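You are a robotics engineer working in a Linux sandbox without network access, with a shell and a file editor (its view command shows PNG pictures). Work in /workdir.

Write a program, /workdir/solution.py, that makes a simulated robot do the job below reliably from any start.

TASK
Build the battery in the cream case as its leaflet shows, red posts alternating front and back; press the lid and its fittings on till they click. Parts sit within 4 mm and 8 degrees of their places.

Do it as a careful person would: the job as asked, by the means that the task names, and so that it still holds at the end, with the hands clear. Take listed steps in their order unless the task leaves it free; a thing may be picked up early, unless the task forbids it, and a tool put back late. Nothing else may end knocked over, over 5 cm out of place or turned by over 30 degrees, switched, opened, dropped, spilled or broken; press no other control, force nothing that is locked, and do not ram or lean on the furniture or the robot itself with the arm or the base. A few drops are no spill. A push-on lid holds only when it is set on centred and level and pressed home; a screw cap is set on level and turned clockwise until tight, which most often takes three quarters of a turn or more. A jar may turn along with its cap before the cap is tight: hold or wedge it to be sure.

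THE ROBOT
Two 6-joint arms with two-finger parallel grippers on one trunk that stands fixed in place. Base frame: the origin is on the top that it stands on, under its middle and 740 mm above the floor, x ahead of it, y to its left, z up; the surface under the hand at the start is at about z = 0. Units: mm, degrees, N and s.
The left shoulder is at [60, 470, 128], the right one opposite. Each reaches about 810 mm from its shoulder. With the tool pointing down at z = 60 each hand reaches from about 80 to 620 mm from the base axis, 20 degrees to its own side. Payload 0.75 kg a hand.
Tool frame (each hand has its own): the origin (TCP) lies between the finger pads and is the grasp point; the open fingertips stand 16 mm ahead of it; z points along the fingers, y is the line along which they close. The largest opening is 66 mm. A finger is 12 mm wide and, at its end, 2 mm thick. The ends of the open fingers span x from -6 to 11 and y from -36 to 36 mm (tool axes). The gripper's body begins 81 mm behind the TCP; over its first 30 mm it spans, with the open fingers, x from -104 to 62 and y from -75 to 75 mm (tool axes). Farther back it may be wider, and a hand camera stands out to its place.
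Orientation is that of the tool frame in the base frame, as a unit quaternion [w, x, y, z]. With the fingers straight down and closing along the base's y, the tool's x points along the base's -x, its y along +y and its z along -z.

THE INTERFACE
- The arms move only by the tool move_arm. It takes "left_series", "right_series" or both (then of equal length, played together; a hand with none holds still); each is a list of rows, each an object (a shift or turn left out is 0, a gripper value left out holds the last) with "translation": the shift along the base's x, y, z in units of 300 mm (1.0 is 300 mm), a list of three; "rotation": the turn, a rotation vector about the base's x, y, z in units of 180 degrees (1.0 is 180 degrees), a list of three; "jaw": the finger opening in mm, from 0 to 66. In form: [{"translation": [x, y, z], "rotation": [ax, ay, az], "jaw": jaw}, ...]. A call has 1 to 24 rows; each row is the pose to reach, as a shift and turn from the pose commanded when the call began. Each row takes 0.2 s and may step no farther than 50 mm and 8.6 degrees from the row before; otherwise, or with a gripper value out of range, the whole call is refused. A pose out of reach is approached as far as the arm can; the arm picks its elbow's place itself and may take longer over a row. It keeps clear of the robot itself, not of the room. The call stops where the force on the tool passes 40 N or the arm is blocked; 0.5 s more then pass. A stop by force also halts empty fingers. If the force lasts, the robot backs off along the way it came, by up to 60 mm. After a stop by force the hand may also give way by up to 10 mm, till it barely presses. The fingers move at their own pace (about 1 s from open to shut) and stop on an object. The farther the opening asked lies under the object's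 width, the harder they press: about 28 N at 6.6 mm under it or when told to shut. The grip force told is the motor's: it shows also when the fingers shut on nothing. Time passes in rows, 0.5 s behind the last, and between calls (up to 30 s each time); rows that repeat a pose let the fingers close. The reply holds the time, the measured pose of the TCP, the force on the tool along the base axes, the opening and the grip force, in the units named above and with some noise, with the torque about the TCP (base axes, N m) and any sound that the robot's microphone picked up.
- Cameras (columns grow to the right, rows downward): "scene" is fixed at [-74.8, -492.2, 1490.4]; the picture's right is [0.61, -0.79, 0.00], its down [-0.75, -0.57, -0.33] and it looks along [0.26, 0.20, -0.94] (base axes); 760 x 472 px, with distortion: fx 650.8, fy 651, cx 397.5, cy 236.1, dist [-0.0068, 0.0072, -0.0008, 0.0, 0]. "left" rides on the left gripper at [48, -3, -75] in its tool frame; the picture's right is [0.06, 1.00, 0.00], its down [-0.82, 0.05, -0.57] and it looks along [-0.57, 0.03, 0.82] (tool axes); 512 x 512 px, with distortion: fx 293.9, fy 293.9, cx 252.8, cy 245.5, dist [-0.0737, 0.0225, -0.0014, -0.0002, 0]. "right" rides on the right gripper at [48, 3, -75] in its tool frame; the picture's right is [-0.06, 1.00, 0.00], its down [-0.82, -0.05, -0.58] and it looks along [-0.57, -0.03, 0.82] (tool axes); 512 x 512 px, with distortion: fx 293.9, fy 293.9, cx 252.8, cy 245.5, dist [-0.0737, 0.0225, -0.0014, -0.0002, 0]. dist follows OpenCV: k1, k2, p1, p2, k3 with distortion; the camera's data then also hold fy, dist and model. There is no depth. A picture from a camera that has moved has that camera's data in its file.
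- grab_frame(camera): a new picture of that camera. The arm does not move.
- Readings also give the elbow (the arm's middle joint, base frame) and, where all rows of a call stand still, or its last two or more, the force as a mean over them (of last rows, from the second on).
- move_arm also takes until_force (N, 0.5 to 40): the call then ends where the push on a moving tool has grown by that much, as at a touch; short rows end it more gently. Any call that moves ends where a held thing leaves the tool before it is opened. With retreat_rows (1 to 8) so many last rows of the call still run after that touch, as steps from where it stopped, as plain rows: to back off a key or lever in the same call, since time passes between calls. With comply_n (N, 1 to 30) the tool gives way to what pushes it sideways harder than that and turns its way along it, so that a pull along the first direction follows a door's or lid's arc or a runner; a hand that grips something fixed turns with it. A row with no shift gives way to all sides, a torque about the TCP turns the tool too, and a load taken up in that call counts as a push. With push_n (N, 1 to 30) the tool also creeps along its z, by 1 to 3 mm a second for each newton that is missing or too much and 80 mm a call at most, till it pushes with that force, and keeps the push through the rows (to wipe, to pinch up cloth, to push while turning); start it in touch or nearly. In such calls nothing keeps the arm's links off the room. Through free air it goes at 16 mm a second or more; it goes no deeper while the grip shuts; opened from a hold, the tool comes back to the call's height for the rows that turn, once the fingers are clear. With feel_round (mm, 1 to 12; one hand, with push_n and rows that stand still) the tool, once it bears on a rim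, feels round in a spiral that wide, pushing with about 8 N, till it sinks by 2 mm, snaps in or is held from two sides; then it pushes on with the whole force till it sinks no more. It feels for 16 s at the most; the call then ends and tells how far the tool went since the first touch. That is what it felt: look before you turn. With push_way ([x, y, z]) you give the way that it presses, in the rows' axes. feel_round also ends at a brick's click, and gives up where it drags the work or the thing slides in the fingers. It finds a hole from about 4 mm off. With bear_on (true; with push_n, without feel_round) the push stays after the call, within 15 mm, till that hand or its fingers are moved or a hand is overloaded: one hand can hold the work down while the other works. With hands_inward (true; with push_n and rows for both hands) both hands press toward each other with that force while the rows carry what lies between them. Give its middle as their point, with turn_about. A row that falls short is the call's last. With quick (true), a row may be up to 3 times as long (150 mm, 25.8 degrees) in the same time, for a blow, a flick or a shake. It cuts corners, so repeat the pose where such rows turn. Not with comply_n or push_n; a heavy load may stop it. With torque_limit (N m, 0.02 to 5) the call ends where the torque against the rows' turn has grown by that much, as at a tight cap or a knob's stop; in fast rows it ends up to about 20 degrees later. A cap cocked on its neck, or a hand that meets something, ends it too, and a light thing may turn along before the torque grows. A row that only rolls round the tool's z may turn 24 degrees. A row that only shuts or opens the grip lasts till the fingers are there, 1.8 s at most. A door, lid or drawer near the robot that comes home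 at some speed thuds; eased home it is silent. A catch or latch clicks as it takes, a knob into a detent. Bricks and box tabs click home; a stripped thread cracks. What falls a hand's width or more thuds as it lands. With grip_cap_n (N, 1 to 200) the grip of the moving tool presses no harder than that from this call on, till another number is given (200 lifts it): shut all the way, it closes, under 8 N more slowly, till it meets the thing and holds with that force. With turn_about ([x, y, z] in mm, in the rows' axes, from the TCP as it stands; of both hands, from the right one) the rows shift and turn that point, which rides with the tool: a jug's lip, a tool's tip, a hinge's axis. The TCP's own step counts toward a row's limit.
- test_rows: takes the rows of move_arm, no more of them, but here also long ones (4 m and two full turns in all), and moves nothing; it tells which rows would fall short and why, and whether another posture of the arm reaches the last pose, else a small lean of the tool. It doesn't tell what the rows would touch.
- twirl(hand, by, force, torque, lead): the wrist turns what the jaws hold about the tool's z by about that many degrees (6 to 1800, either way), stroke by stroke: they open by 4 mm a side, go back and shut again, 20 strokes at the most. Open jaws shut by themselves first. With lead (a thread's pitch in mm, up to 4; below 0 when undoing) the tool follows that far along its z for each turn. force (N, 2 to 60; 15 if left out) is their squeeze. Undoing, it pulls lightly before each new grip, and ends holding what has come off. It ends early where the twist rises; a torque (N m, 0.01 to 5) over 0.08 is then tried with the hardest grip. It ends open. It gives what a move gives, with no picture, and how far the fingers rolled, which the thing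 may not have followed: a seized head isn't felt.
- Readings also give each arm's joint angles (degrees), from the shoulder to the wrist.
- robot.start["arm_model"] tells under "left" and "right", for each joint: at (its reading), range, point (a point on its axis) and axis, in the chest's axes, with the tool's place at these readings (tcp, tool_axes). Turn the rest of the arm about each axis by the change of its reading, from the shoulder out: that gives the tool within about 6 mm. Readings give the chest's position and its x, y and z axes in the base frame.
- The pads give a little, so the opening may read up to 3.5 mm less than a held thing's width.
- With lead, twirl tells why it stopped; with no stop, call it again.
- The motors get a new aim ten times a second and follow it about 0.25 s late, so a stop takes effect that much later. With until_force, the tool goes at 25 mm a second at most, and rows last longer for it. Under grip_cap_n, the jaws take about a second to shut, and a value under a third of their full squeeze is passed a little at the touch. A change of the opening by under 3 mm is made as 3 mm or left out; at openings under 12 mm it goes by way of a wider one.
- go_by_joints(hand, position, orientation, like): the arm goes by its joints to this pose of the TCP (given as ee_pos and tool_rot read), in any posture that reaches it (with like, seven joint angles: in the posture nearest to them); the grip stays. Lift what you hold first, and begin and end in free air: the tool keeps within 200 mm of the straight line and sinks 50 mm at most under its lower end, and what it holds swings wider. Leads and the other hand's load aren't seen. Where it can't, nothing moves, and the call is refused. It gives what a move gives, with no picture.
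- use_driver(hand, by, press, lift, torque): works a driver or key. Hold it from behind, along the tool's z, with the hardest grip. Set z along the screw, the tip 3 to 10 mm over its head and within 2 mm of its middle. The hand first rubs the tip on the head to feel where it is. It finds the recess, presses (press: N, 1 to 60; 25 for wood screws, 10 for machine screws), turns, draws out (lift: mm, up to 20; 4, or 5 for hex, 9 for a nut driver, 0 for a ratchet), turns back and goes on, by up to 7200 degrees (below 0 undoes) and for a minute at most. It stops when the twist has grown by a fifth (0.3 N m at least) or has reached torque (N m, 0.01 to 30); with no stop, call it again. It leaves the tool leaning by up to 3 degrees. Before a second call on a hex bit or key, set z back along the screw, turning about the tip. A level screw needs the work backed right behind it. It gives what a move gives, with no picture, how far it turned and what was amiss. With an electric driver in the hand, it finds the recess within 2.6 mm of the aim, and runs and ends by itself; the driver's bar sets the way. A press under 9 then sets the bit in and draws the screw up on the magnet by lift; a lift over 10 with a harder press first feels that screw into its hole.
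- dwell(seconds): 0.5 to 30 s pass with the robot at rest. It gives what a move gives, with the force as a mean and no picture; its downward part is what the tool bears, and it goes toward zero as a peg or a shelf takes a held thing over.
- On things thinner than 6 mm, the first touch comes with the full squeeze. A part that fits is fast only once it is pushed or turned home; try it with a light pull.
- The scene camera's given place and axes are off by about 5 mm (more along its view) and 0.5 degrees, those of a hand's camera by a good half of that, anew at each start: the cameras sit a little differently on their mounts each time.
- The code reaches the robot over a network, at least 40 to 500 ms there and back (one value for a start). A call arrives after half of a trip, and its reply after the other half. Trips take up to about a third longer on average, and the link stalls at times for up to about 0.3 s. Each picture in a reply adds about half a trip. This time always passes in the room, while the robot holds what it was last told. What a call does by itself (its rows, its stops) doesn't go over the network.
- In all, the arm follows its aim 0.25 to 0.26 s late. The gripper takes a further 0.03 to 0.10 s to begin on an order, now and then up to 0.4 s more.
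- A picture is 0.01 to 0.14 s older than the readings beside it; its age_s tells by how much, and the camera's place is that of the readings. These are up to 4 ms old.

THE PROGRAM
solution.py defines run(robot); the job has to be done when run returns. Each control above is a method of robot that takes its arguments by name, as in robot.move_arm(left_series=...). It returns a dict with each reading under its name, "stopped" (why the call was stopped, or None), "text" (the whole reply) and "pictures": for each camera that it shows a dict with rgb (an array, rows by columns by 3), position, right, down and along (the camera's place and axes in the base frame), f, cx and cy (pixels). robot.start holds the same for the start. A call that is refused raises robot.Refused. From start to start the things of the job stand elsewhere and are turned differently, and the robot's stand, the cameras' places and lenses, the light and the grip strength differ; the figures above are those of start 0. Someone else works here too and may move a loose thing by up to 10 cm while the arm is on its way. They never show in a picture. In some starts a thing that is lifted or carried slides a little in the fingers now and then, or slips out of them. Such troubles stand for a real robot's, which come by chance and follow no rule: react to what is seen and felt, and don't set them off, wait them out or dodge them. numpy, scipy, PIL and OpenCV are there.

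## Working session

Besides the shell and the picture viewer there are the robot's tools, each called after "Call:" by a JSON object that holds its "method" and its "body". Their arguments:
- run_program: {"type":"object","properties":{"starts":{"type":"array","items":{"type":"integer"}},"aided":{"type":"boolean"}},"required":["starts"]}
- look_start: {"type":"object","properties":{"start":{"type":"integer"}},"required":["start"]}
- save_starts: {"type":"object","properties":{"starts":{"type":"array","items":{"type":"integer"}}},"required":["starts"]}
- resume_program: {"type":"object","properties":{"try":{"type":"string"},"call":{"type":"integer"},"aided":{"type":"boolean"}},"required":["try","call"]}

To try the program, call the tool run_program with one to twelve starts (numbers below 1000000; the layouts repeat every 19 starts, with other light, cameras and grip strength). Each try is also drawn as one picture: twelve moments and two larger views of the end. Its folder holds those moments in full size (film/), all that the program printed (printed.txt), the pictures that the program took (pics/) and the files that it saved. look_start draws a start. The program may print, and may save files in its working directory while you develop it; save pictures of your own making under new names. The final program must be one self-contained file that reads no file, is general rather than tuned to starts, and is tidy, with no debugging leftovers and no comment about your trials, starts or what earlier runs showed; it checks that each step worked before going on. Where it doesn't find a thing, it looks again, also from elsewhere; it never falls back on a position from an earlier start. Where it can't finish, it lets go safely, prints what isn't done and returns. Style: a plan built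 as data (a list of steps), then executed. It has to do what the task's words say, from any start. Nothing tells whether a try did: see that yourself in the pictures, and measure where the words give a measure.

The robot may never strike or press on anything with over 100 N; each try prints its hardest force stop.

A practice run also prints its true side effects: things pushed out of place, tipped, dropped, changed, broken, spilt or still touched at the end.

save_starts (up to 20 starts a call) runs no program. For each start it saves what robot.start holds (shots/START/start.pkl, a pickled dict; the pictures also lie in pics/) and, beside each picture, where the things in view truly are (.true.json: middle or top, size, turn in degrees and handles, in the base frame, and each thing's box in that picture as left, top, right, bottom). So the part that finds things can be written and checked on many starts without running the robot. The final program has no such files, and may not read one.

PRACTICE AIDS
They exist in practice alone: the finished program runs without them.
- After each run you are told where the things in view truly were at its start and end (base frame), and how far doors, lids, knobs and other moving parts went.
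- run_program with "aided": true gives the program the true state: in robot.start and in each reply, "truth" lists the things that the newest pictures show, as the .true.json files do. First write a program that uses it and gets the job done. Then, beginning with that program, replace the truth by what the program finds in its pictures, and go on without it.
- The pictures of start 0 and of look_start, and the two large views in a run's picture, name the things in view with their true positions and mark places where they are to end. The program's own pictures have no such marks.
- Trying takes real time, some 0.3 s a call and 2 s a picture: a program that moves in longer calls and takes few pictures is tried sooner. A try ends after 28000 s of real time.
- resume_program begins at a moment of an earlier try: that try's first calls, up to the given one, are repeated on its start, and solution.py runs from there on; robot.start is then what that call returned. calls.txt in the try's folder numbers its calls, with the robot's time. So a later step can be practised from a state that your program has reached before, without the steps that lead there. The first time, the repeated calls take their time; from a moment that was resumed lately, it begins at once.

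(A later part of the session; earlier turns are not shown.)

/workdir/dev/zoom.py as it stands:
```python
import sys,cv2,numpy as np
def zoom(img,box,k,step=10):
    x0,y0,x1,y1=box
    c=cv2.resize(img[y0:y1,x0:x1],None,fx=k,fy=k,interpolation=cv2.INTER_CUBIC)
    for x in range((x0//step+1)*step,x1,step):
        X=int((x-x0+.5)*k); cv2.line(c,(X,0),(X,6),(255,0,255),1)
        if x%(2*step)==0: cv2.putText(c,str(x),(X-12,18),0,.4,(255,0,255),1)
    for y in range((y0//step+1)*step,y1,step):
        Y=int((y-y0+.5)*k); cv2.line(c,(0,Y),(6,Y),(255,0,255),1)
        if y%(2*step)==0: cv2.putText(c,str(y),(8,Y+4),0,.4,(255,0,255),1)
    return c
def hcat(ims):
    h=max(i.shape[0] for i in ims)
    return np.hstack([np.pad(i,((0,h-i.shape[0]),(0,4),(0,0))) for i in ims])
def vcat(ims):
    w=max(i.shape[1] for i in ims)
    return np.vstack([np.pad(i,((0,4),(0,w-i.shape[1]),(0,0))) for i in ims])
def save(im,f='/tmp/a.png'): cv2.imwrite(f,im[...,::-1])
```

```bash
cd /workdir/dev; cat parts/p9*; cat lab.py st.py
```

```text
# ---------------------------------------------------------------- the job

class Step:
    """One part to fit: its seat on the case or lid, how far it slides in and its play there. One that clicks
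    rests a little above its seat before, and has spots on its top where it may be pressed."""

    def __init__(self, name, kind, on, seat, depth, play, rests=0., press_at=()):
        self.name, self.kind, self.on, self.seat = name, kind, on, seat
        self.depth, self.play, self.rests, self.press_at = depth, play, rests, press_at


PLAN = (
    [Step('pack in cell %d' % (i + 1), 'pack', 'case', place(CELL_X[i], 0, 5, 180 * (i % 2)), 87, 1.1) for i in (0, 2, 4, 1, 3, 5)]
    + [Step('link from cell %d to %d' % (i + 1, i + 2), 'link', 'case', place(CELL_X[i] + 14, POST_Y * (-1) ** i, 93), 16, 1.6)
       for i in (0, 2, 4, 1, 3)]
    + [Step('pillar on cell %d' % (i + 1), 'pillar', 'case', place(CELL_X[i], -POST_Y, 93), 16, 1.6) for i in (0, 5)]
    + [Step('lid', 'lid', 'case', place(0, 0, 88), 22, 1.1, 3.4, [(x, 5, 39) for x in (0, -56, 56)]),
       Step('charge eye', 'eye', 'lid', place(14, -26, 29), 8, 1., 5.7, [(0, 0, 20)])]
    + [Step('vent strip at the %s end' % end, 'strip', 'lid', place(x, 9, 31), 8, 1., 1.5, [(x, 0, 20) for x in (0, -26, 26)])
       for end, x in (('+', -42), ('-', 42))]
    + [Step(kind, kind, 'lid', place(x, -POST_Y, 27), 20, 1.2, 3, [(0, 0, 23)]) for kind, x in (('red cap', -70), ('black cap', 70))]
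)


class NoPlan(Trouble):
    """There is no way to go on with things as they are known."""


class Fitter(Scout):
    """Carries out the steps of the plan."""

    def see_base(self, base, view):
        """Finds the case or the lid anew in a picture that shows only a part of it. True where it was found."""
        others = self.bench.neighbours(base.T, [view], base)
        fit = refine([view], base.shape, base.T, spread((1.2, 1.2, .5), (.15, .15, .4)), others)
        if fit.count > 25 and fit.score < .62:
            wider = locate([view], base.shape, base.T, spread((5, 5, .5), (.15, .15, 2.5)), others, good=.65)
            fit = wider if wider.score > fit.score + .05 else fit
        note('  base %.2f %d' % (fit.score, fit.count), tw(inv(base.T) @ fit.T))
        if fit.count > 25 and fit.score > .45:
            self.bench.put(self.bench.case, fit.T @ inv(base.seat) if base.on else fit.T)
            return fit.count > 60
        return False

    def fetch(self, step):
        """Takes a part for this step into the right hand, if need be after moving it or its neighbour to a better spot."""
        for _ in range(4):
            parts = sorted((part for part in self.bench.loose(step.kind) if not part.lost),
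                           key=lambda part: len(part.tried) + np.linalg.norm(part.middle - SHOULDER['right']) / 500)
            if not parts:
                raise NoPlan('no %s is to be found' % step.kind)
            for part in parts:
                plan = self.plan_for_seat(part, step)
                if plan:
                    note('  direct', tw(part.T), round(plan.cost, 1), round(tilt_of(plan.hold)))
                    return self.pick(part, plan)
            relay = next(filter(None, (planner(part, step) for planner in (self.plan_relay, self.plan_clearing) for part in parts)), None)
            if relay is None:
                break
            part, plan, landing = relay
            note('  relay', part.kind, tw(part.T), plan.arm.hand, plan.grip.width, round(tilt_of(plan.hold)), tw(landing))
            self.pick(part, plan)
            self.set_down(landing)
        raise NoPlan('no %s can be gripped where it lies' % step.kind)

    def bring(self, arm, step):
        """Carries the held part over its seat; where it hides all of what it goes on, looks at that from beside it."""
        base, part = self.bench.base(step), self.held
        seatings = self.seatings(arm, part, self.in_hand, arm.width, step)
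        if not seatings:
            raise Trouble('the %s cannot be seated as it is held' % part.kind)
        seat = seatings[0][1]

        def above(aside=0):
            T = shifted(base.T @ place(y=aside) @ seat @ inv(self.in_hand), z=step.depth + 25)
            return self.raised(arm, T, self.travel_height(part.kind, self.in_hand))
        beside = [aside for aside in (115, -115) if np.isfinite(self.stance(arm, above(aside), arm.width, self.bench.obstacles(part)))]
        for aside in beside + [0] if step.kind == 'lid' else [0] + beside:
            self.travel(arm, above(aside))
            view = arm.look(2)
            self.see_held(arm, view)
            if self.see_base(base, view):
                if aside:
                    self.travel(arm, above())
                return seat
        self.bench.lose(self.bench.case)
        raise Trouble('the case is not where it was')

    def height(self, arm, step, seat):
        """How far the held part is above its seat."""
        return (inv(self.bench.base(step).T @ seat) @ arm.tool @ self.in_hand)[2, 3]

    def enter(self, arm, step, seat):
        """Lines the held part up just above its seat and lets it in; where it lands on a rim, tries again."""
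        base, gap = self.bench.base(step), 4.5
        arm.line(shifted(base.T @ seat @ inv(self.in_hand), z=step.depth + 8), 15)
        for attempt in range(14):
            view = arm.look(2)
            f1 = self.see_held(arm, view)
            self.see_base(base, view)
            mouth, foot = base.T @ shifted(seat, z=step.depth), self.in_hand[:3, 3]
            note('  see %.2f' % f1.score, tw(inv(mouth) @ self.held.T))
            within = step.play * (.5 if attempt % 10 < 5 else .7)
            if arm.correct(mouth @ inv(self.in_hand), foot, gap, within, .45 if step.kind in ('pack', 'lid') else 1.):
                shoulder = np.eye(6)[1] / arm.radius(foot)
                for push in (6.5 + self.height(arm, step, seat) - step.depth, 4):
                    arm.nudge(shoulder * push, free=False)
                    note('  sunk %.1f' % (step.depth - self.height(arm, step, seat)), arm.reply['right_wrist_force'])
                    if step.depth - self.height(arm, step, seat) > min(3.5, step.depth / 6):
                        return
                for _ in range(4):
                    low = step.depth + gap - self.height(arm, step, seat)
                    if low > 1:
                        arm.nudge(-shoulder * (low + 1), free=False)
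        raise Trouble('the %s does not go in' % step.kind)

    def lower(self, arm, step, seat):
        """Lets the part down into its seat. True where it got there, or as near as it does before it clicks."""
        base = self.bench.base(step)
        for _ in range(2):
            arm.line(shifted(base.T @ seat @ inv(self.in_hand), z=-2), 12, free=False)
            f1 = self.see_held(arm, arm.look(2), 1.5, 1.5)
            note('  lowered %.2f' % f1.score, tw(inv(base.T @ seat) @ self.held.T), arm.reply['right_wrist_force'], arm.reply['stopped'])
            if self.height(arm, step, seat) < step.rests + 2.2:
                return True
        return False

    def press_with_fingertips(self, arm, part, step):
        """Presses a fitting home from above with the shut fingers."""
        obstacles, tips = self.bench.obstacles(part), np.array([2.7, 0, 16])
        for spot in step.press_at:
            point = apply(part.T, spot)
            tools = [pose(R, point - R @ tips) for R in (pointing(yaw_of(part.T) + yaw, lean) for yaw in range(0, 360, 90) for lean in (0, 12, -12))]
            T = min(tools, key=lambda T: self.stance(arm, T, 0, obstacles) + (tilt_of(T) - 180) ** 2 / 400 + .1 * abs(arm.model.joints(T)[5] - arm.q[5]))
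            self.travel(arm, self.raised(arm, T, self.travel_height()), 0)
            arm.line(shifted(T, z=step.rests + 6), 15)
            arm.settle(shifted(T, z=step.rests + 6), tips)
            arm.line(shifted(T, z=step.rests - 1), 6, free=False)
            arm.press(tips)
            self.rise(arm)
            if arm.clicked:
                return

    def inspect(self, arm, part):
        """Looks, from here and if need be from elsewhere, where the case has got to. True where the part is seen on it."""
        bench, kind, views = self.bench, KINDS[part.kind], []
        tools = [self.viewpoint(arm, apply(part.T, 2 * kind.middle), 215, pointing(yaw, lean)) for yaw in range(-180, 180, 30) for lean in (-15, 0, 15)]
        tools = sorted((T for T in tools if T is not None), key=lambda T: abs(arm.model.joints(T) - arm.q).max())
        for T in tools[:1] + tools[5::6][:2]:
            views.append(self.look_from(arm, T))
            found = self.see_base(bench.lid if bench.lid.on else bench.case, views[-1])
            doubt = spread((1.2, 1.2, 1.5), (.7, .7, .01 if kind.round else 1.5))
            fit = refine(views, part.shape, part.T, doubt, bench.neighbours(part.T, views, part))
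            note('  inspect %.2f %d' % (fit.score, fit.count), tw(inv(part.T) @ fit.T))
            if found and fit.score > .42:
                return True
        return fit.score > .28

    def fit(self, step):
        bench, arm, base = self.bench, self.bench.right, self.bench.base(step)
        self.fetch(step)
        part, seat, arm.clicked = self.held, self.bring(arm, step), False
        for _ in range(3):
            self.enter(arm, step, seat)
            if self.lower(arm, step, seat):
                break
        else:
            raise Trouble('the %s jams' % step.kind)
        if step.press_at and not arm.clicked:
            arm.press(self.in_hand[:3, 3])
        self.release(arm, arm.width + 9)
        part.on, part.seat = base, seat
        bench.put(base, base.T)
        seen = self.inspect(arm, part)
        if seen and step.press_at and not arm.clicked:
            self.press_with_fingertips(arm, part, step)
            seen = self.inspect(arm, part)
        if not (arm.clicked if step.press_at else seen):
            part.on, part.lost = None, not seen
            raise Trouble('the %s does not sit home' % step.kind)

    def recover(self, afresh):
        """Frees the hands and finds what has gone astray; afresh, it looks over the whole bench."""
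        if self.held:
            self.put_back()
        for arm in (self.bench.right, self.bench.left):
            self.rise(arm)
        if afresh:
            self.look_round()
        self.find_lost()

    def carry_out(self, step):
        troubles = []
        while len(troubles) < 7 and sum(isinstance(trouble, NoPlan) for trouble in troubles) < 2:
            try:
                if troubles:
                    self.recover(isinstance(troubles[-1], NoPlan))
                return self.fit(step)
            except (Trouble, self.bench.right.robot.Refused) as error:
                troubles.append(error)
                note('TROUBLE', step.name, error)
        raise Trouble(troubles[-1])

    def clear_hands(self):
        for action in [self.put_back] * bool(self.held) + [lambda: self.park(self.bench.right), lambda: self.park(self.bench.left)]:
            try:
                action()
            except (Trouble, self.bench.right.robot.Refused) as error:
                print('While clearing the hands:', error)


def run(robot):
    fitter, steps = Fitter(Bench(robot, [step.kind for step in PLAN])), list(PLAN)
    try:
        fitter.prepare()
        fitter.find_lost()
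        while steps:
            fitter.carry_out(steps[0])
            steps.pop(0)
    except (Trouble, robot.Refused) as error:
        print('Stopped: %s. Not done: %s.' % (error, ', '.join(step.name for step in steps)))
    fitter.clear_hands()
    if not steps:
        print('The battery is built.')
import os,sys; os.environ['OPENBLAS_NUM_THREADS']='1'
sys.path.insert(0,'/workdir/dev')
import glob as _g, pickle, time
for _f in sorted(_g.glob('/workdir/dev/parts/p*.py')): exec(compile(open(_f).read(),_f,'exec'))
np.set_printoptions(precision=2,suppress=True,linewidth=170)
from rec import Rec,load
from zoom import *
def known(arm,s):
    c,W=pickle.load(open('/workdir/dev/g5.pkl','rb'))[s,arm.hand]; arm.model.adopt(c.x.copy()); return W
def draw(view,items,k=2,pad=15,crop=True,others=()):
    O=[outline(view,sh,T,[o for o in list(items)+list(others) if o[1] is not T]) for sh,T in items]; uv=np.vstack([o[1] for o in O])
    rgb=view.rgb.clip(0,255).astype(np.uint8)
    if len(uv)==0: return rgb
    lo=np.maximum(uv.min(0)-pad,0).astype(int) if crop else np.zeros(2,int); hi=np.minimum(uv.max(0)+pad,view.size).astype(int) if crop else view.size
    im=cv2.resize(rgb[lo[1]:hi[1],lo[0]:hi[0]],None,fx=k,fy=k,interpolation=cv2.INTER_CUBIC)
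    for P,uv,n,hue in O:
        if len(P)==0: continue
        off,w=nearest_steps(view,uv,n,hue,1)
        for u,o,ww in zip(uv,off,w):
            p=((u-lo+.5)*k-.5)*16; cv2.circle(im,(int(p[0]),int(p[1])),16,(0,255,0) if ww>0 and abs(o)<1 else (255,0,255),-1,cv2.LINE_AA,4)
    return im
def tw(T): v=untwist(T); return np.r_[v[:3],np.degrees(v[3:])]
def logviews(path,s,h='right'):
    L=load(path); m=Calibration(h,L[0][2]); c,W=pickle.load(open('/workdir/dev/g5.pkl','rb'))[s,h]; m.adopt(c.x); out=[]; last=L[0][2]
    for n,k,r in L:
        if 'time' in r: last=r
        if n=='grab_frame' and k['camera']==h:
            p=r['pictures'][h]; q=backward(h,camera_pose(p)@inv(m.mount)); v=View(p,m.tool(q)@m.eye); v.mask_fingers(m.eye,last[h+'_width'],4); v.q=q; v.tool=m.tool(q); v.truth=r.get('truth'); out.append(v)
    return out,W,m
_nf=[None]
def note(*a):
    if _nf[0] is None: _nf[0]=open("notes.txt" if "runs" in os.getcwd() else "/tmp/notes.txt","w")
    print(*(['%4d %4.0f'%(Rec.now.n,Rec.now.last['time'])] if Rec.now else []),*a,file=_nf[0],flush=True)
import sys,glob,re,collections,numpy as np
its=collections.defaultdict(list); miss=collections.defaultdict(list); hit=collections.defaultdict(list); T=collections.defaultdict(list); low=collections.defaultdict(list)
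for f in sorted(glob.glob('/workdir/runs/%s_start*/notes.txt'%sys.argv[1])):
    kind=None; n=0; last=None; t0=None; sunk=0
    for l in open(f):
        w=l.replace('[',' ').replace(']',' ').split()
        if len(w)<3: continue
        if w[2] in('STEP','END'):
            if kind: its[kind].append(n); T[kind].append(float(w[1])-t0)
            kind=w[4] if w[2]=='STEP' else None; n=0; t0=float(w[1]); kind={'red':'cap','black':'cap'}.get(kind,kind)
        if w[2]=='see':
            if sunk: miss[kind].append(last[:2])
            n+=1; last=[float(x) for x in w[4:10]]; sunk=0
        if w[2]=='sunk': sunk=1
        if w[2]=='lowered':
            if sunk: hit[kind].append(last[:2])
            sunk=0; low[kind].append([float(x) for x in w[4:10]])
for k in its: print(k,'iters',sorted(its[k]),'t %.0f'%np.median(T[k]),'hits',len(hit[k]),'miss',miss[k]); print('    lowered |xy|',np.round(np.percentile(np.hypot(*np.array(low[k])[:,:2].T),[50,90,100]),1),'z',np.round(np.percentile(np.array(low[k])[:,2],[0,50,90,100]),1))
```

```bash
cd /workdir/dev; cat parts/p8*; cat exp3.py
```

```text
# ---------------------------------------------------------------- looking round

SIGHT = np.array([-np.sin(.19), 0, np.cos(.19)])  # in the tool's frame, the middle of the view past the fingers
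LOOK_HEIGHT = 185


class Scout(Hands):
    """Finds the case, calibrates the arms on it and finds the loose parts."""

    def __init__(self, bench):
        super().__init__(bench)
        self.mats, self.rounds = {}, 0

    def viewpoint(self, arm, point, distance, R):
        """The tool's pose, with the axes R, from which its camera has a point in the clear; None where it is unsafe."""
        T = pose(R, point - R @ (distance * SIGHT + arm.model.eye[:3, 3]))
        if strain(arm, T) < 1.2 and apply(T, OPEN_HAND[:, :3])[:, 2].min() > LOOK_HEIGHT - 16:
            if room(OPEN_HAND, T, self.bench.fixtures).min() > 19:
                return T
        return None

    def look_from(self, arm, T):
        self.travel(arm, T, 66)
        return arm.look()

    def survey_poses(self, arm, near=None):
        """Poses that show an arm's half of the bench, or what is near a point, in rows that fan out from its
        shoulder. The rows lie otherwise in each round."""
        poses, azimuths = [], range(-18, 110, 20) if arm.hand == 'right' else range(-30, -100, -22)
        for i, azimuth in enumerate(np.array(azimuths) + (7 * self.rounds + 10) % 20 - 10):
            for radius, lean in ((215, -24), (290, -6), (375, 2), (450, 14), (520, 28))[::(-1) ** i]:
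                x, y, _ = SHOULDER[arm.hand] + rz(np.radians(azimuth)) @ (radius, 0, 0)
                T = pose(pointing(azimuth, lean), (x, y, 225))
                if strain(arm, T) < 2 and room(OPEN_HAND, T, self.bench.fixtures).min() > 19:
                    if near is None or np.linalg.norm((apply(T, (0, 0, 200)) - near)[:2]) < 210:
                        poses.append(T)
        return poses

    def seek_case(self):
        """Looks over the middle of the bench, then everywhere, till a picture shows the open case."""
        arm, case = self.bench.right, self.bench.case
        for T in [pose(pointing(55, -4), (235, -215, 290))] + sorted(self.survey_poses(arm), key=lambda T: abs(T[1, 3] + 200) + abs(T[0, 3] - 230)):
            fit = find_case(self.look_from(arm, T))
            if fit.score > .68:
                return self.bench.put(case, place(*apply(fit.T, (0, 0, 92))[:2], 0, yaw_of(fit.T)))
        raise Trouble('the case is not to be seen')

    def telling_poses(self, arm, distances, count):
        """The poses from which the case tells most about an arm's errors, in a short round."""
        options, T = [], self.bench.case.T
        for yaw, lean, roll, distance in itertools.product(range(-165 + 11 * self.rounds % 30, 180, 30), (-18, 0, 20, 40, 55), (-22, 0, 22), distances):
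            tool = self.viewpoint(arm, apply(T, (0, 0, 92)), distance, pointing(yaw, lean) @ rx(np.radians(roll)))
            if tool is not None:
                J = np.c_[arm.model.sensitivity(arm.model.joints(tool), T), -np.eye(6)[:, [0, 1, 5]]]
                options.append((tool, J, spread(.3 * (distance / 200) ** 2, .15 * distance / 200)))
        covariance, chosen = np.diag(np.r_[np.zeros(42), 25, 25, .01]), []
        covariance[:42, :42] = arm.model.covariance
        while options and len(chosen) < count:
            tool, J, noise = options.pop(int(np.argmax([np.linalg.slogdet(J @ covariance @ J.T + noise)[1] - np.linalg.slogdet(noise)[1]
                                                        for _, J, noise in options])))
            covariance = covariance - covariance @ J.T @ np.linalg.solve(J @ covariance @ J.T + noise, J @ covariance)
            chosen.append(tool)
        tour, q = [], arm.q
        while chosen:
            tour.append(chosen.pop(int(np.argmin([abs(arm.model.joints(tool) - q).max() for tool in chosen]))))
            q = arm.model.joints(tour[-1])
        return tour

    def calibrate(self, arm, doubt, distances, count):
        """Fits an arm's errors to many views of the case, and gives those views; none where they disagree."""
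        case, guess, sightings, views, agreed = self.bench.case, self.bench.case.T, {}, [], set()
        arm.model.forget()
        prior = arm.model.errors, arm.model.covariance

        def sight(view):
            view.T = arm.model.tool(view.q) @ arm.model.eye
            fit = sight_case(view, case.T)
            if fit.score < .6 or fit.count < 100:
                return agreed
            fit = refine([view], case.shape, fit.T, carried(spread(20, 10), place(z=92)), widths=(1, 1))
            seen = inv(view.T) @ fit.T
            sightings[view] = view.q, seen, .3 * fit.covariance + carried(spread(.2, .05), inv(seen))
            case.T, misfits = arm.model.solve(prior, sightings.values(), guess, doubt)
            note('  sighting', round(fit.score, 2), misfits.round(0))
            return {view for view, misfit in zip(sightings, misfits) if misfit < 150}

        for T in self.telling_poses(arm, distances, count):
            views.append(self.look_from(arm, T))
            agreed = sight(views[-1])
            if len(views) > 5 and agreed.isdisjoint(views[-4:]):
                break
        for view in views:
            if view not in agreed:
                agreed = sight(view)
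        if len(agreed) < .65 * count:
            arm.model.forget()
            self.rounds += 1
            return []
        return views

    def case_stayed(self):
        """Whether the case is where it was; if not, it is found anew."""
        before = self.bench.case.T
        self.seek_case()
        return min(np.linalg.norm(apply(inv(before) @ self.bench.case.T @ place(yaw=turn), (80, 0, 0)) - (80, 0, 0)) for turn in (0, 180)) < 3

    def read_label(self, views):
        """Turns the case's frame so that its label is at the front, if need be after a look at both long sides."""
        arm, case = self.bench.right, self.bench.case
        for side in (-1, 1):
            if abs(label_side(views, case.T)) < .3:
                face, outward = apply(case.T, (0, 41 * side, 55)), side * case.T[:3, 1]
                tools = [self.viewpoint(arm, face, distance, pointing(yaw, lean))
                         for yaw in range(-180, 180, 20) for lean in (-30, -15, 0, 15, 30) for distance in (250, 320)]
                tools = sorted((T for T in tools if T is not None), key=lambda T: outward @ T[:3, :3] @ SIGHT)
                views = views + [self.look_from(arm, T) for T in tools[:4:3]]
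        note('label', label_side(views, case.T))
        if label_side(views, case.T) < 0:
            case.T = case.T @ place(yaw=180)

    def prepare(self):
        bench, left, right = self.bench, self.bench.left, self.bench.right
        for arm in (left, right):
            arm.anchor(HOME[arm.hand])
        views = {}
        for _ in range(4):
            if not views.get(right):
                self.seek_case()
                views[right] = self.calibrate(right, spread((30, 30, .01), (.01, .01, 15)), (190, 250), 12)
            if views[right]:
                views[left] = self.calibrate(left, spread(.05, .02), (250, 320, 400, 480), 10)
                views[left] += [self.look_from(left, T) for T in self.survey_poses(left) if views[left]]
                if not self.case_stayed():
                    views[right] = views[left] = []
                if views[left]:
                    break
        else:
            raise Trouble('the arms could not be calibrated on the case')
        views = views[right] + views[left] + [self.look_from(right, T) for T in self.survey_poses(right)]
        for view in views:
            model = (left if view.hand == 'left' else right).model
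            view.T = model.tool(view.q) @ model.eye
        self.mats = {hand: mat_colour([view for view in views if view.hand == hand]) for hand in SHOULDER}
        self.read_label(views)
        self.take_stock(views, True)

    def look_round(self, near=None):
        """Takes stock anew near a point, or of the whole bench."""
        self.rounds += 1
        arms = [self.bench.left] * bool(near is None or near[1] > 0) + [self.bench.right]
        views = [self.look_from(arm, T) for arm in arms for T in self.survey_poses(arm, near)]
        self.take_stock(views, near is None)

    def find_lost(self):
        """Looks for what is lost: where it last was, then all over the bench."""
        for part in self.bench.loose():
            if part.lost and part.T is not None:
                self.look_round(part.T[:3, 3])
        for _ in range(2):
            if any(part.lost for part in self.bench.loose()):
                self.look_round()

    def take_stock(self, views, whole):
        """Checks the loose parts that these pictures show, and looks in them for those that are lost."""
        bench, chart = self.bench, Chart(views, self.mats)
        if whole:
            bench.measure(chart)
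        for part in bench.known():
            showing = chart.best_views(KINDS[part.kind], part.T, within=520)
            if part.on is None and len(showing) > 2:
                fit = bench.fit(part, part.T, showing, 2)
                if fit.score > .4:
                    bench.put(part, fit.T)
                elif fit.count > 60:
                    note('stock: lost', part.kind, fit.score, fit.count)
                    bench.lose(part)
        for fallen in (False, True):
            for name, kind in KINDS.items():
                missing = [part for part in bench.loose(name) if part.lost]
                if missing:
                    self.find(chart, missing, kind.falls if fallen else [np.eye(4)])
        if whole:
            bench.measure(chart)

    def find(self, chart, missing, rests):
        """Gives lost parts of one kind the places where the chart and the pictures' edges agree on such a part."""
        bench, kind = self.bench, KINDS[missing[0].kind]
        free = ~chart.covered(bench.obstacles(), 2) & (chart.floor[..., 1] < bench.tape + 150 * (kind is KINDS['pack']))
        options = heapq.merge(*(chart.candidates(kind, rest, free) for rest in rests), key=lambda option: -option[0])
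        for merit, T in itertools.islice(options, 2 * len(missing) + 14):
            part, views, last = missing[0], chart.best_views(kind, T), missing[0].T
            if part.kind == 'case' and T[:3, 0] @ last[:3, 0] < 0:
                T = T @ place(yaw=180)
            if views and not bench.is_taken(part.kind, T):
                bench.put(part, T)
                fit = bench.fit(part, T, views, 6, .58)
                bench.lose(part)
                part.T = last
                note('   find', part.kind, round(merit, 2), round(fit.score, 2), fit.count, tw(fit.T))
                if fit.score * min(fit.count / 150, 1) + .35 * merit > .68 and not bench.is_taken(part.kind, fit.T):
                    bench.put(missing.pop(0), fit.T)
                    free &= ~chart.covered([part.solid], 2)
                    if not missing:
                        return
import lab,pickle,time,itertools,numpy as np,traceback
from lab import *
def run(robot):
    arm=Arm(robot,'right'); arm.anchor(HOME['right']); out=[]; t0=time.time(); rng=np.random.default_rng(1)
    for i in range(170):
        if time.time()-t0>700: break
        if i%5<4:
            az=rng.uniform(-35,115); centre=SHOULDER['right']*(1,1,0); r0,r1=290,70
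        else:
            az=rng.uniform(-110,0); centre=np.zeros(3); r0,r1=250,20
        z=rng.choice([18,18,40,110,190]); turn=rng.uniform(-160,160); lean=rng.choice([0,0,10,20,30,-15])
        at=lambda r: centre+rz(np.radians(az))@(r,0,z)
        d=at((r0+r1)/2)-SHOULDER['right']; a1=np.degrees(np.arctan2(d[1],d[0]))
        R=rz(np.radians(az))@ry(np.radians(lean))@rz(np.radians(a1-az))@pointing(turn)
        A,B=pose(R,at(r0)),pose(R,at(r1)); qa=backward('right',A); O=forward('right',arm.aim)
        Ts=[forward('right',arm.aim+(qa-arm.aim)*s) for s in np.linspace(0,1,9)[1:]]+[B]
        rows=[{'translation':((T[:3,3]-O[:3,3])/300).tolist(),'rotation':(Rotation.from_matrix(T[:3,:3]@O[:3,:3].T).as_rotvec()/np.pi).tolist()} for T in Ts]
        try: out.append((i%5<4,az,z,turn,lean,A,B,robot.test_rows(right_series=rows)['text']))
        except robot.Refused as e: out.append((i%5<4,az,z,turn,lean,A,B,'REFUSED '+str(e)))
        pickle.dump(out,open('exp.pkl','wb'))
    print(len(out),time.time()-t0)
```

```bash
cd /workdir/dev; sed -n 1,277p parts/p2*
```

```text
# ---------------------------------------------------------------- shapes, as solids and as edges to be seen

ANY = np.zeros(3)
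BRIGHT = np.array([.577, .577, .577])
RED = np.array([.816, -.408, -.408])
GREEN = np.array([-.408, .816, -.408])
BLUE = np.array([-.707, 0, .707])
YELLOW = np.array([.408, .408, -.816])


class Shape:
    """Boxes and upright cylinders, with edge points: place, tangent, outward, colour inside less outside."""

    def __init__(self, tint=ANY):
        self.tint = tint
        self.boxes, self.cylinders, self.flanks, self.edges = [], [], [], []

    def edge(self, points, tangent, outward, hue):
        self.edges.append(np.hstack(np.broadcast_arrays(points, tangent, outward, hue)))

    def line(self, a, b, outward, gap, hue=ANY):
        a, b = np.array(a, float), np.array(b, float)
        length = np.linalg.norm(b - a)
        share = np.linspace(0, 1, max(int(length / gap), 2) + 2)[1:-1, None]
        self.edge(a + share * (b - a), (b - a) / length, outward, hue)

    def frame(self, x0, x1, y0, y1, z, gap, hue=ANY):
        for x, y, side in ((x0, y0, -1), (x1, y1, 1)):
            self.line((x0, y, z), (x1, y, z), (0, side, 0), gap, hue)
            self.line((x, y0, z), (x, y1, z), (side, 0, 0), gap, hue)

    def ring(self, x, y, z, r, count, hue=ANY):
        a = (np.arange(count) + .5) * 2 * np.pi / count
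        outward = np.c_[np.cos(a), np.sin(a), 0 * a]
        self.edge(outward * r + (x, y, z), np.c_[-np.sin(a), np.cos(a), 0 * a], outward, hue)

    def box(self, x0, x1, y0, y1, z0, z1, gap=None, top=ANY, foot=True):
        self.boxes.append(((x0, y0, z0), (x1, y1, z1)))
        if gap:
            self.frame(x0, x1, y0, y1, z1, gap, top)
            if foot:
                self.frame(x0, x1, y0, y1, z0, gap)
            for x in (x0, x1):
                for y in (y0, y1):
                    self.line((x, y, z0), (x, y, z1), (x - (x0 + x1) / 2, y - (y0 + y1) / 2, 0), gap)

    def cylinder(self, x, y, r, z0, z1, count=0, top=True, foot=False):
        self.cylinders.append((x, y, r, z0, z1))
        if count:
            self.flanks.append((x, y, r, z0, z1, max(2, int(count * (z1 - z0) / (7 * r)))))
            for z, shown in ((z0, foot), (z1, top)):
                if shown:
                    self.ring(x, y, z, r, count)

    def distance(self, points):
        """How far each point lies outside the solids; below 0 within."""
        gaps = []
        if self.boxes:
            B = np.array(self.boxes, float)
            gaps.append(np.maximum(B[:, 0] - points[:, None], points[:, None] - B[:, 1]))
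        if self.cylinders:
            C, z = np.array(self.cylinders, float), points[:, 2:]
            side = np.linalg.norm(points[:, None, :2] - C[:, :2], axis=2) - C[:, 2]
            gaps.append(np.stack([side, np.maximum(C[:, 3] - z, z - C[:, 4]), side * 0 - 1e3], 2))
        gaps = np.concatenate(gaps, 1)
        return (np.linalg.norm(gaps.clip(0), axis=2) + gaps.max(2).clip(None, 0)).min(1)

    def edge_points(self, eye):
        rows = list(self.edges)
        for x, y, r, z0, z1, count in self.flanks:
            distance = np.hypot(eye[0] - x, eye[1] - y)
            if distance > 1.5 * r:
                for a in np.arctan2(eye[1] - y, eye[0] - x) + np.arccos(r / distance) * np.array([-1, 1]):
                    row = np.tile([x + r * np.cos(a), y + r * np.sin(a), 0, 0, 0, 1, np.cos(a), np.sin(a), 0, 0, 0, 0], (count, 1))
                    row[:, 2] = np.linspace(z0, z1, count + 2)[1:-1]
                    rows.append(row)
        return np.vstack(rows)

    def hides(self, eye, points, grow=-.2, reach=1.):
        """Whether a solid lies on the ray from the eye to each point (farther, with a reach over 1)."""
        D = points - eye
        D = np.where(abs(D) < 1e-9, 1e-9, D)
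        hidden = np.zeros(len(points), bool)
        if self.boxes:
            B = np.array(self.boxes, float)
            a, b = (B[:, 0] - grow - eye) / D[:, None], (B[:, 1] + grow - eye) / D[:, None]
            enter, leave = np.minimum(a, b).max(2), np.maximum(a, b).min(2)
            hidden |= ((enter < leave) & (enter < reach) & (leave > 0)).any(1)
        if self.cylinders:
            C = np.array(self.cylinders, float)
            e = eye[:2] - C[:, :2]
            A, B = (D[:, :2] ** 2).sum(1)[:, None], D[:, :2] @ e.T
            square = B * B - A * ((e * e).sum(1) - (C[:, 2] + grow) ** 2)
            root = np.sqrt(np.maximum(square, 0))
            a, b = (C[:, 3] - grow - eye[2]) / D[:, 2:], (C[:, 4] + grow - eye[2]) / D[:, 2:]
            enter = np.maximum((-B - root) / A, np.minimum(a, b))
            leave = np.minimum((root - B) / A, np.maximum(a, b))
            hidden |= ((square > 0) & (enter < leave) & (enter < reach) & (leave > 0)).any(1)
        return hidden


# A finger in sections along the tool's z: z, x from, x to, and its inner and outer y beyond half the opening.
FINGER = [(16, -3, 8.5, 0, 2), (0, -9, 14, 1.5, 11), (-20, -17, 20, 3.5, 19), (-45, -26, 30, 6, 26), (-62, -26, 30, 7, 26)]


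class View:
    """A picture with its lens and the camera's true pose."""

    def __init__(self, picture, T):
        self.T, self.q, self.hand, self.labels = T, None, None, None
        self.rgb = picture['rgb']
        self.size = np.array(self.rgb.shape[1::-1])
        self.focal = np.array([picture['f'], picture.get('fy', picture['f'])])
        self.centre = np.array([picture['cx'], picture['cy']])
        self.lens = np.array(picture['dist'], float)
        self.masked = np.zeros(self.rgb.shape[:2], np.uint8)

    def project(self, points):
        """Pixels of points given in the camera's frame."""
        z = np.maximum(points[..., 2], 1.)
        x, y = points[..., 0] / z, points[..., 1] / z
        r = np.minimum(x * x + y * y, 4)
        k1, k2, p1, p2, k3 = self.lens
        gain = 1 + r * (k1 + r * (k2 + r * k3))
        return self.centre + self.focal * np.stack([x * gain + 2 * p1 * x * y + p2 * (r + 2 * x * x),
                                                    y * gain + p1 * (r + 2 * y * y) + 2 * p2 * x * y], -1)

    def pixels(self, points):
        return self.project(apply(inv(self.T), points))

    def rays(self, pixels):
        K = np.array([[self.focal[0], 0, self.centre[0]], [0, self.focal[1], self.centre[1]], [0, 0, 1]])
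        flat = cv2.undistortPoints(np.array(pixels, float).reshape(-1, 1, 2), K, self.lens).reshape(-1, 2)
        return np.c_[flat, np.ones(len(flat))] @ self.T[:3, :3].T

    def on_level(self, pixels, z):
        rays = self.rays(pixels)
        return self.T[:3, 3] + rays * (z - self.T[2, 3]) / np.minimum(rays[:, 2:], -.05)

    def shows(self, pixels):
        u, v = np.moveaxis(np.clip(np.round(pixels), 0, self.size - 1).astype(int), -1, 0)
        return (pixels > 3).all(-1) & (pixels < self.size - 4).all(-1) & (self.masked[v, u] == 0)

    def mask_fingers(self, eye, width, margin):
        for side in (-1, 1):
            for pair in zip(FINGER, FINGER[1:]):
                corners = [(x, side * (width / 2 + y), z) for z, x0, x1, y0, y1 in pair for x in (x0, x1) for y in (y0, y1)]
                corners = apply(inv(eye), corners)
                pixels = self.project(corners) if corners[:, 2].min() > 25 else self.centre + .9 * self.focal * corners[:, :2] / np.maximum(corners[:, 2:], 3)
                cv2.fillConvexPoly(self.masked, cv2.convexHull(np.round(pixels).astype(np.int32)), 1)
        self.masked = cv2.dilate(self.masked, cv2.getStructuringElement(cv2.MORPH_ELLIPSE, (2 * margin + 1,) * 2))


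def sample(image, pixels):
    grid = pixels.reshape(len(pixels), -1, 2).astype(np.float32)
    found = cv2.remap(image, grid[..., 0], grid[..., 1], cv2.INTER_LINEAR, borderMode=cv2.BORDER_REPLICATE)
    return found.reshape(pixels.shape[:-1] + image.shape[2:]).astype(np.float32)


# ---------------------------------------------------------------- fitting a shape to pictures

def outline(view, shape, T, others=()):
    """The edge points that the view should show: places, pixels, outward normals and colour steps."""
    seen = inv(view.T) @ T
    eye = inv(seen)[:3, 3]
    rows = shape.edge_points(eye)
    points = apply(seen, rows[:, :3])
    rows = rows[(points[:, 2] > 20) & view.shows(view.project(points))]
    rows = rows[~shape.hides(eye, rows[:, :3])]
    for other, where in others:
        relative = inv(where) @ T
        rows = rows[~other.hides(apply(relative, eye), apply(relative, rows[:, :3]), grow=.7)]
    ray = rows[:, :3] - eye
    across = np.cross(ray / np.linalg.norm(ray, axis=1, keepdims=True), rows[:, 3:6])
    length = np.linalg.norm(across, axis=1)
    rows, across = rows[length > .2], (across / (length[:, None] + 1e-9))[length > .2]
    places, hues = rows[:, :3], rows[:, 9:]
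    across *= np.where((across * rows[:, 6:9]).sum(1) < 0, -1, 1)[:, None]
    before, behind = (shape.hides(eye, places + step * across, grow=0, reach=9.) for step in (.4, -.4))
    rim = (before != behind) & ~hues.any(1)
    hues = np.where(rim[:, None], shape.tint, hues)
    across[rim & before] *= -1
    pixels = view.project(apply(seen, places))
    along = view.project(apply(seen, places + .1 * rows[:, 3:6])) - pixels
    normals = np.c_[along[:, 1], -along[:, 0]] / (np.linalg.norm(along, axis=1, keepdims=True) + 1e-12)
    normals *= np.sign(((view.project(apply(seen, places + .1 * across)) - pixels) * normals).sum(1))[:, None]
    return places, pixels, normals, hues


def nearest_steps(view, pixels, normals, hues, width):
    """For each edge point, how far along its normal the picture has a fitting step, and how clear that is."""
    offsets = np.arange(-int(2 * width) - 2, int(2 * width) + 2.1, .5)
    grid = pixels[:, None] + offsets[:, None] * normals[:, None]
    along = np.c_[-normals[:, 1], normals[:, 0]][:, None]
    colours = cv2.GaussianBlur(sum(sample(view.rgb, grid + k * along) for k in (-1, 0, 1)) / 3, (7, 1), 1.2)
    steps = (colours[:, :-4] - colours[:, 4:]) / 2
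    strength = np.where(hues.any(1)[:, None], (steps * hues[:, None]).sum(2), np.linalg.norm(steps, axis=2))
    a, b, c = strength[:, :-2], strength[:, 1:-1], strength[:, 2:]
    contrast = np.maximum(b, 0) / (colours[:, 3:-3].mean(2) + 30)
    merit = ((b >= a) & (b > c) & (contrast > .012)) * contrast / (contrast + .05) * np.exp(-.5 * (offsets[3:-3] / width) ** 2)
    best = np.arange(len(merit)), merit.argmax(1)
    a, b, c, contrast = a[best], b[best], c[best], contrast[best]
    return (offsets[3:-3][best[1]] + .25 * (a - c) / np.minimum(a - 2 * b + c, -1e-6),
            (merit[best] > 0) * contrast / (contrast + .03))


class Fit:
    def __init__(self, T, covariance, score, count):
        self.T, self.covariance, self.score, self.count = T, covariance, score, count
        self.evidence = (score - .35) * count


def refine(views, shape, guess, doubt, others=(), start=None, widths=(3, 2, 1.5, 1, 1)):
    """Draws the shape onto the edges of the pictures. The score is the share of its edges that were found."""
    T, firm = guess if start is None else start, np.linalg.inv(doubt)
    for width in widths:
        found = []
        for view in views:
            places, pixels, normals, hues = outline(view, shape, T, others)
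            if len(places):
                seen = inv(view.T) @ T
                slope = np.stack([((view.project(apply(seen, places + .01 * axis)) - pixels) * normals).sum(1) / .01
                                  for axis in np.eye(3)], 1)
                found.append(np.column_stack([slope, np.cross(places, slope), *nearest_steps(view, pixels, normals, hues, width)]))
        if sum(map(len, found)) < 8:
            return Fit(guess, doubt, 0, 0)
        found = np.vstack(found)
        J, offset, clear = found[:, :6], found[:, 6], found[:, 7]
        step, pull = np.zeros(6), firm @ untwist(inv(guess) @ T)
        for _ in range(3):
            weight = clear / (1 + ((offset - J @ step) / (.6 * width)) ** 2) ** 2
            H = J.T @ (weight[:, None] * J) + firm
            step = np.linalg.solve(H, J.T @ (weight * offset) - pull)
        T = T @ twist(step)
    return Fit(T, np.linalg.inv(H), (clear * (abs(offset - J @ step) < 1)).mean(), len(found))


def search(views, shape, guess, doubt, others=(), tries=1200, seed=0):
    """Tries many poses around a guess, coarse to fine, and gives the one whose edges lie best."""
    rng, edges = np.random.default_rng(seed), []
    for view in views:
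        places, _, normals, hues = outline(view, shape, guess, others)
        chosen = rng.permutation(len(places))[:int(140 / len(views) ** .6)]
        if len(chosen) >= 8:
            edges.append((view, places[chosen], normals[chosen].astype(np.float32), hues[chosen].astype(np.float32)))
    root, middle, scatter, best = np.linalg.cholesky(doubt), np.zeros(6), np.eye(6), np.zeros((1, 6))
    for blur in (3, 2, 1.5, 1) if edges else ():
        draws = middle + rng.standard_normal((tries, 6)) @ scatter.T
        draws[0] = middle
        moves, steps = draws @ root.T, []
        turns = Rotation.from_rotvec(moves[:, 3:]).as_matrix().transpose(0, 2, 1)
        for view, places, normals, hues in edges:
            image = cv2.GaussianBlur(view.rgb.astype(np.float32), (0, 0), blur)
            scale = blur / 8 / (image @ np.full((3, 1), 1 / 3, np.float32) + 30)
            pixels = view.project(apply(inv(view.T) @ guess, places @ turns + moves[:, None, :3]).astype(np.float32))
            du, dv = (sample(cv2.Sobel(image, -1, *order) * scale, pixels) for order in ((1, 0), (0, 1)))
            inward = -du * normals[:, :1] - dv * normals[:, 1:]
            askew = np.linalg.norm(dv * normals[:, :1] - du * normals[:, 1:], axis=2)
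            steps.append(np.where(hues.any(1), (inward * hues).sum(2) - .3 * askew, np.linalg.norm(inward, axis=2) - askew).clip(0))
        steps = np.hstack(steps)
        best = draws[np.argsort(.004 * (draws ** 2).sum(1) - (steps / (steps + .06)).mean(1))[:15]]
        middle = best[:3].mean(0)
        scatter = np.linalg.cholesky(.04 * (best - middle).T @ (best - middle) + .03 * scatter @ scatter.T + 1e-6 * np.eye(6))
    return guess @ twist(root @ best[0])


def locate(views, shape, guess, doubt, others=(), good=.6, searches=2, widths=(3, 2, 1.5, 1, 1)):
    """Refines a guess and, while that fits badly, searches around it."""
    best = refine(views, shape, guess, doubt, others, widths=widths)
    for seed in range(searches):
        if best.score >= good:
            break
        start = search(views[-4:], shape, guess, doubt, others, seed=seed)
        best = max(best, refine(views, shape, guess, doubt, others, start), key=lambda fit: fit.score)
    return best
```

```bash
cd /workdir; echo; cat dev/exp2.py
```

```text
## context 5
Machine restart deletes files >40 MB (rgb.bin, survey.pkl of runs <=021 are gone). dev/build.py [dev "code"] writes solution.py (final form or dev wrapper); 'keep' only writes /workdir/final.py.
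Elbow lands +-0.2 deg with any profile; j1/j5 land +-0.06/0.08 with dying dither (.6,-.6,.5,...,0). Reply quaternion is rounded (0.06 deg noise) -> picture q differs by up to .09.
Each click part gives exactly one 'snap'. 019_start14 failure = false 'case lost' + re-find 2 cells off. In-hand link pitch drifts by repeated refine.

import wrap,lab,pickle,numpy as np,traceback,time
from lab import *
def run(robot):
    rb=Rec(robot); S=wrap.instrument(); n,F=pickle.load(open('/workdir/runs/019_start12/ck02.pkl','rb')); rb.n=n; S['F']=F
    F.bench.left.robot=F.bench.right.robot=rb; arm=F.bench.right; step=PLAN[2]; out=[]; rng=np.random.default_rng(0)
    try:
        F.fetch(step); seat=F.bring(arm,step)
        T0=shifted(F.bench.case.T@seat@inv(F.in_hand),z=step.depth+45)
        P={'a':(0,),'b':(1.,-.8,.6,-.45,.3,-.2,0),'c':(.8,.8,0),'d':(1.2,1.2,.8,.4,0),'e':(.9,.9,-.65,-.65,.45,.45,-.25,-.25,0),'f':(.6,-.6,.5,-.5,.4,-.4,.3,-.3,.2,-.2,0)}
        for where,T in enumerate((T0,shifted(T0,x=-10,y=-110))):
            arm.line(shifted(T,z=20)); arm.line(T); arm.look(2); q0=arm.q.copy(); sag,band=arm.play(q0); base=q0-sag
            arm.send([base]*2); print(np.degrees(sag),np.degrees(band))
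            for a,p in P.items():
                for i in range(11):
                    before=arm.q.copy(); aim=base.copy()
                    aim[[0,4]]+=np.radians(rng.uniform(-.5,.5,2))
                    arm.send([aim-np.radians([u,0,0,0,u,0]) for u in p]); F.check_held()
                    q1=arm.q.copy(); arm.look(2); q2=arm.q.copy(); arm.note(rb.dwell(seconds=1.0)); 
                    out.append((where,a,a,before,aim,q1,q2,arm.q.copy()))
    except Exception: print(traceback.format_exc()[-600:])
    pickle.dump(out,open('exp.pkl','wb'))
```

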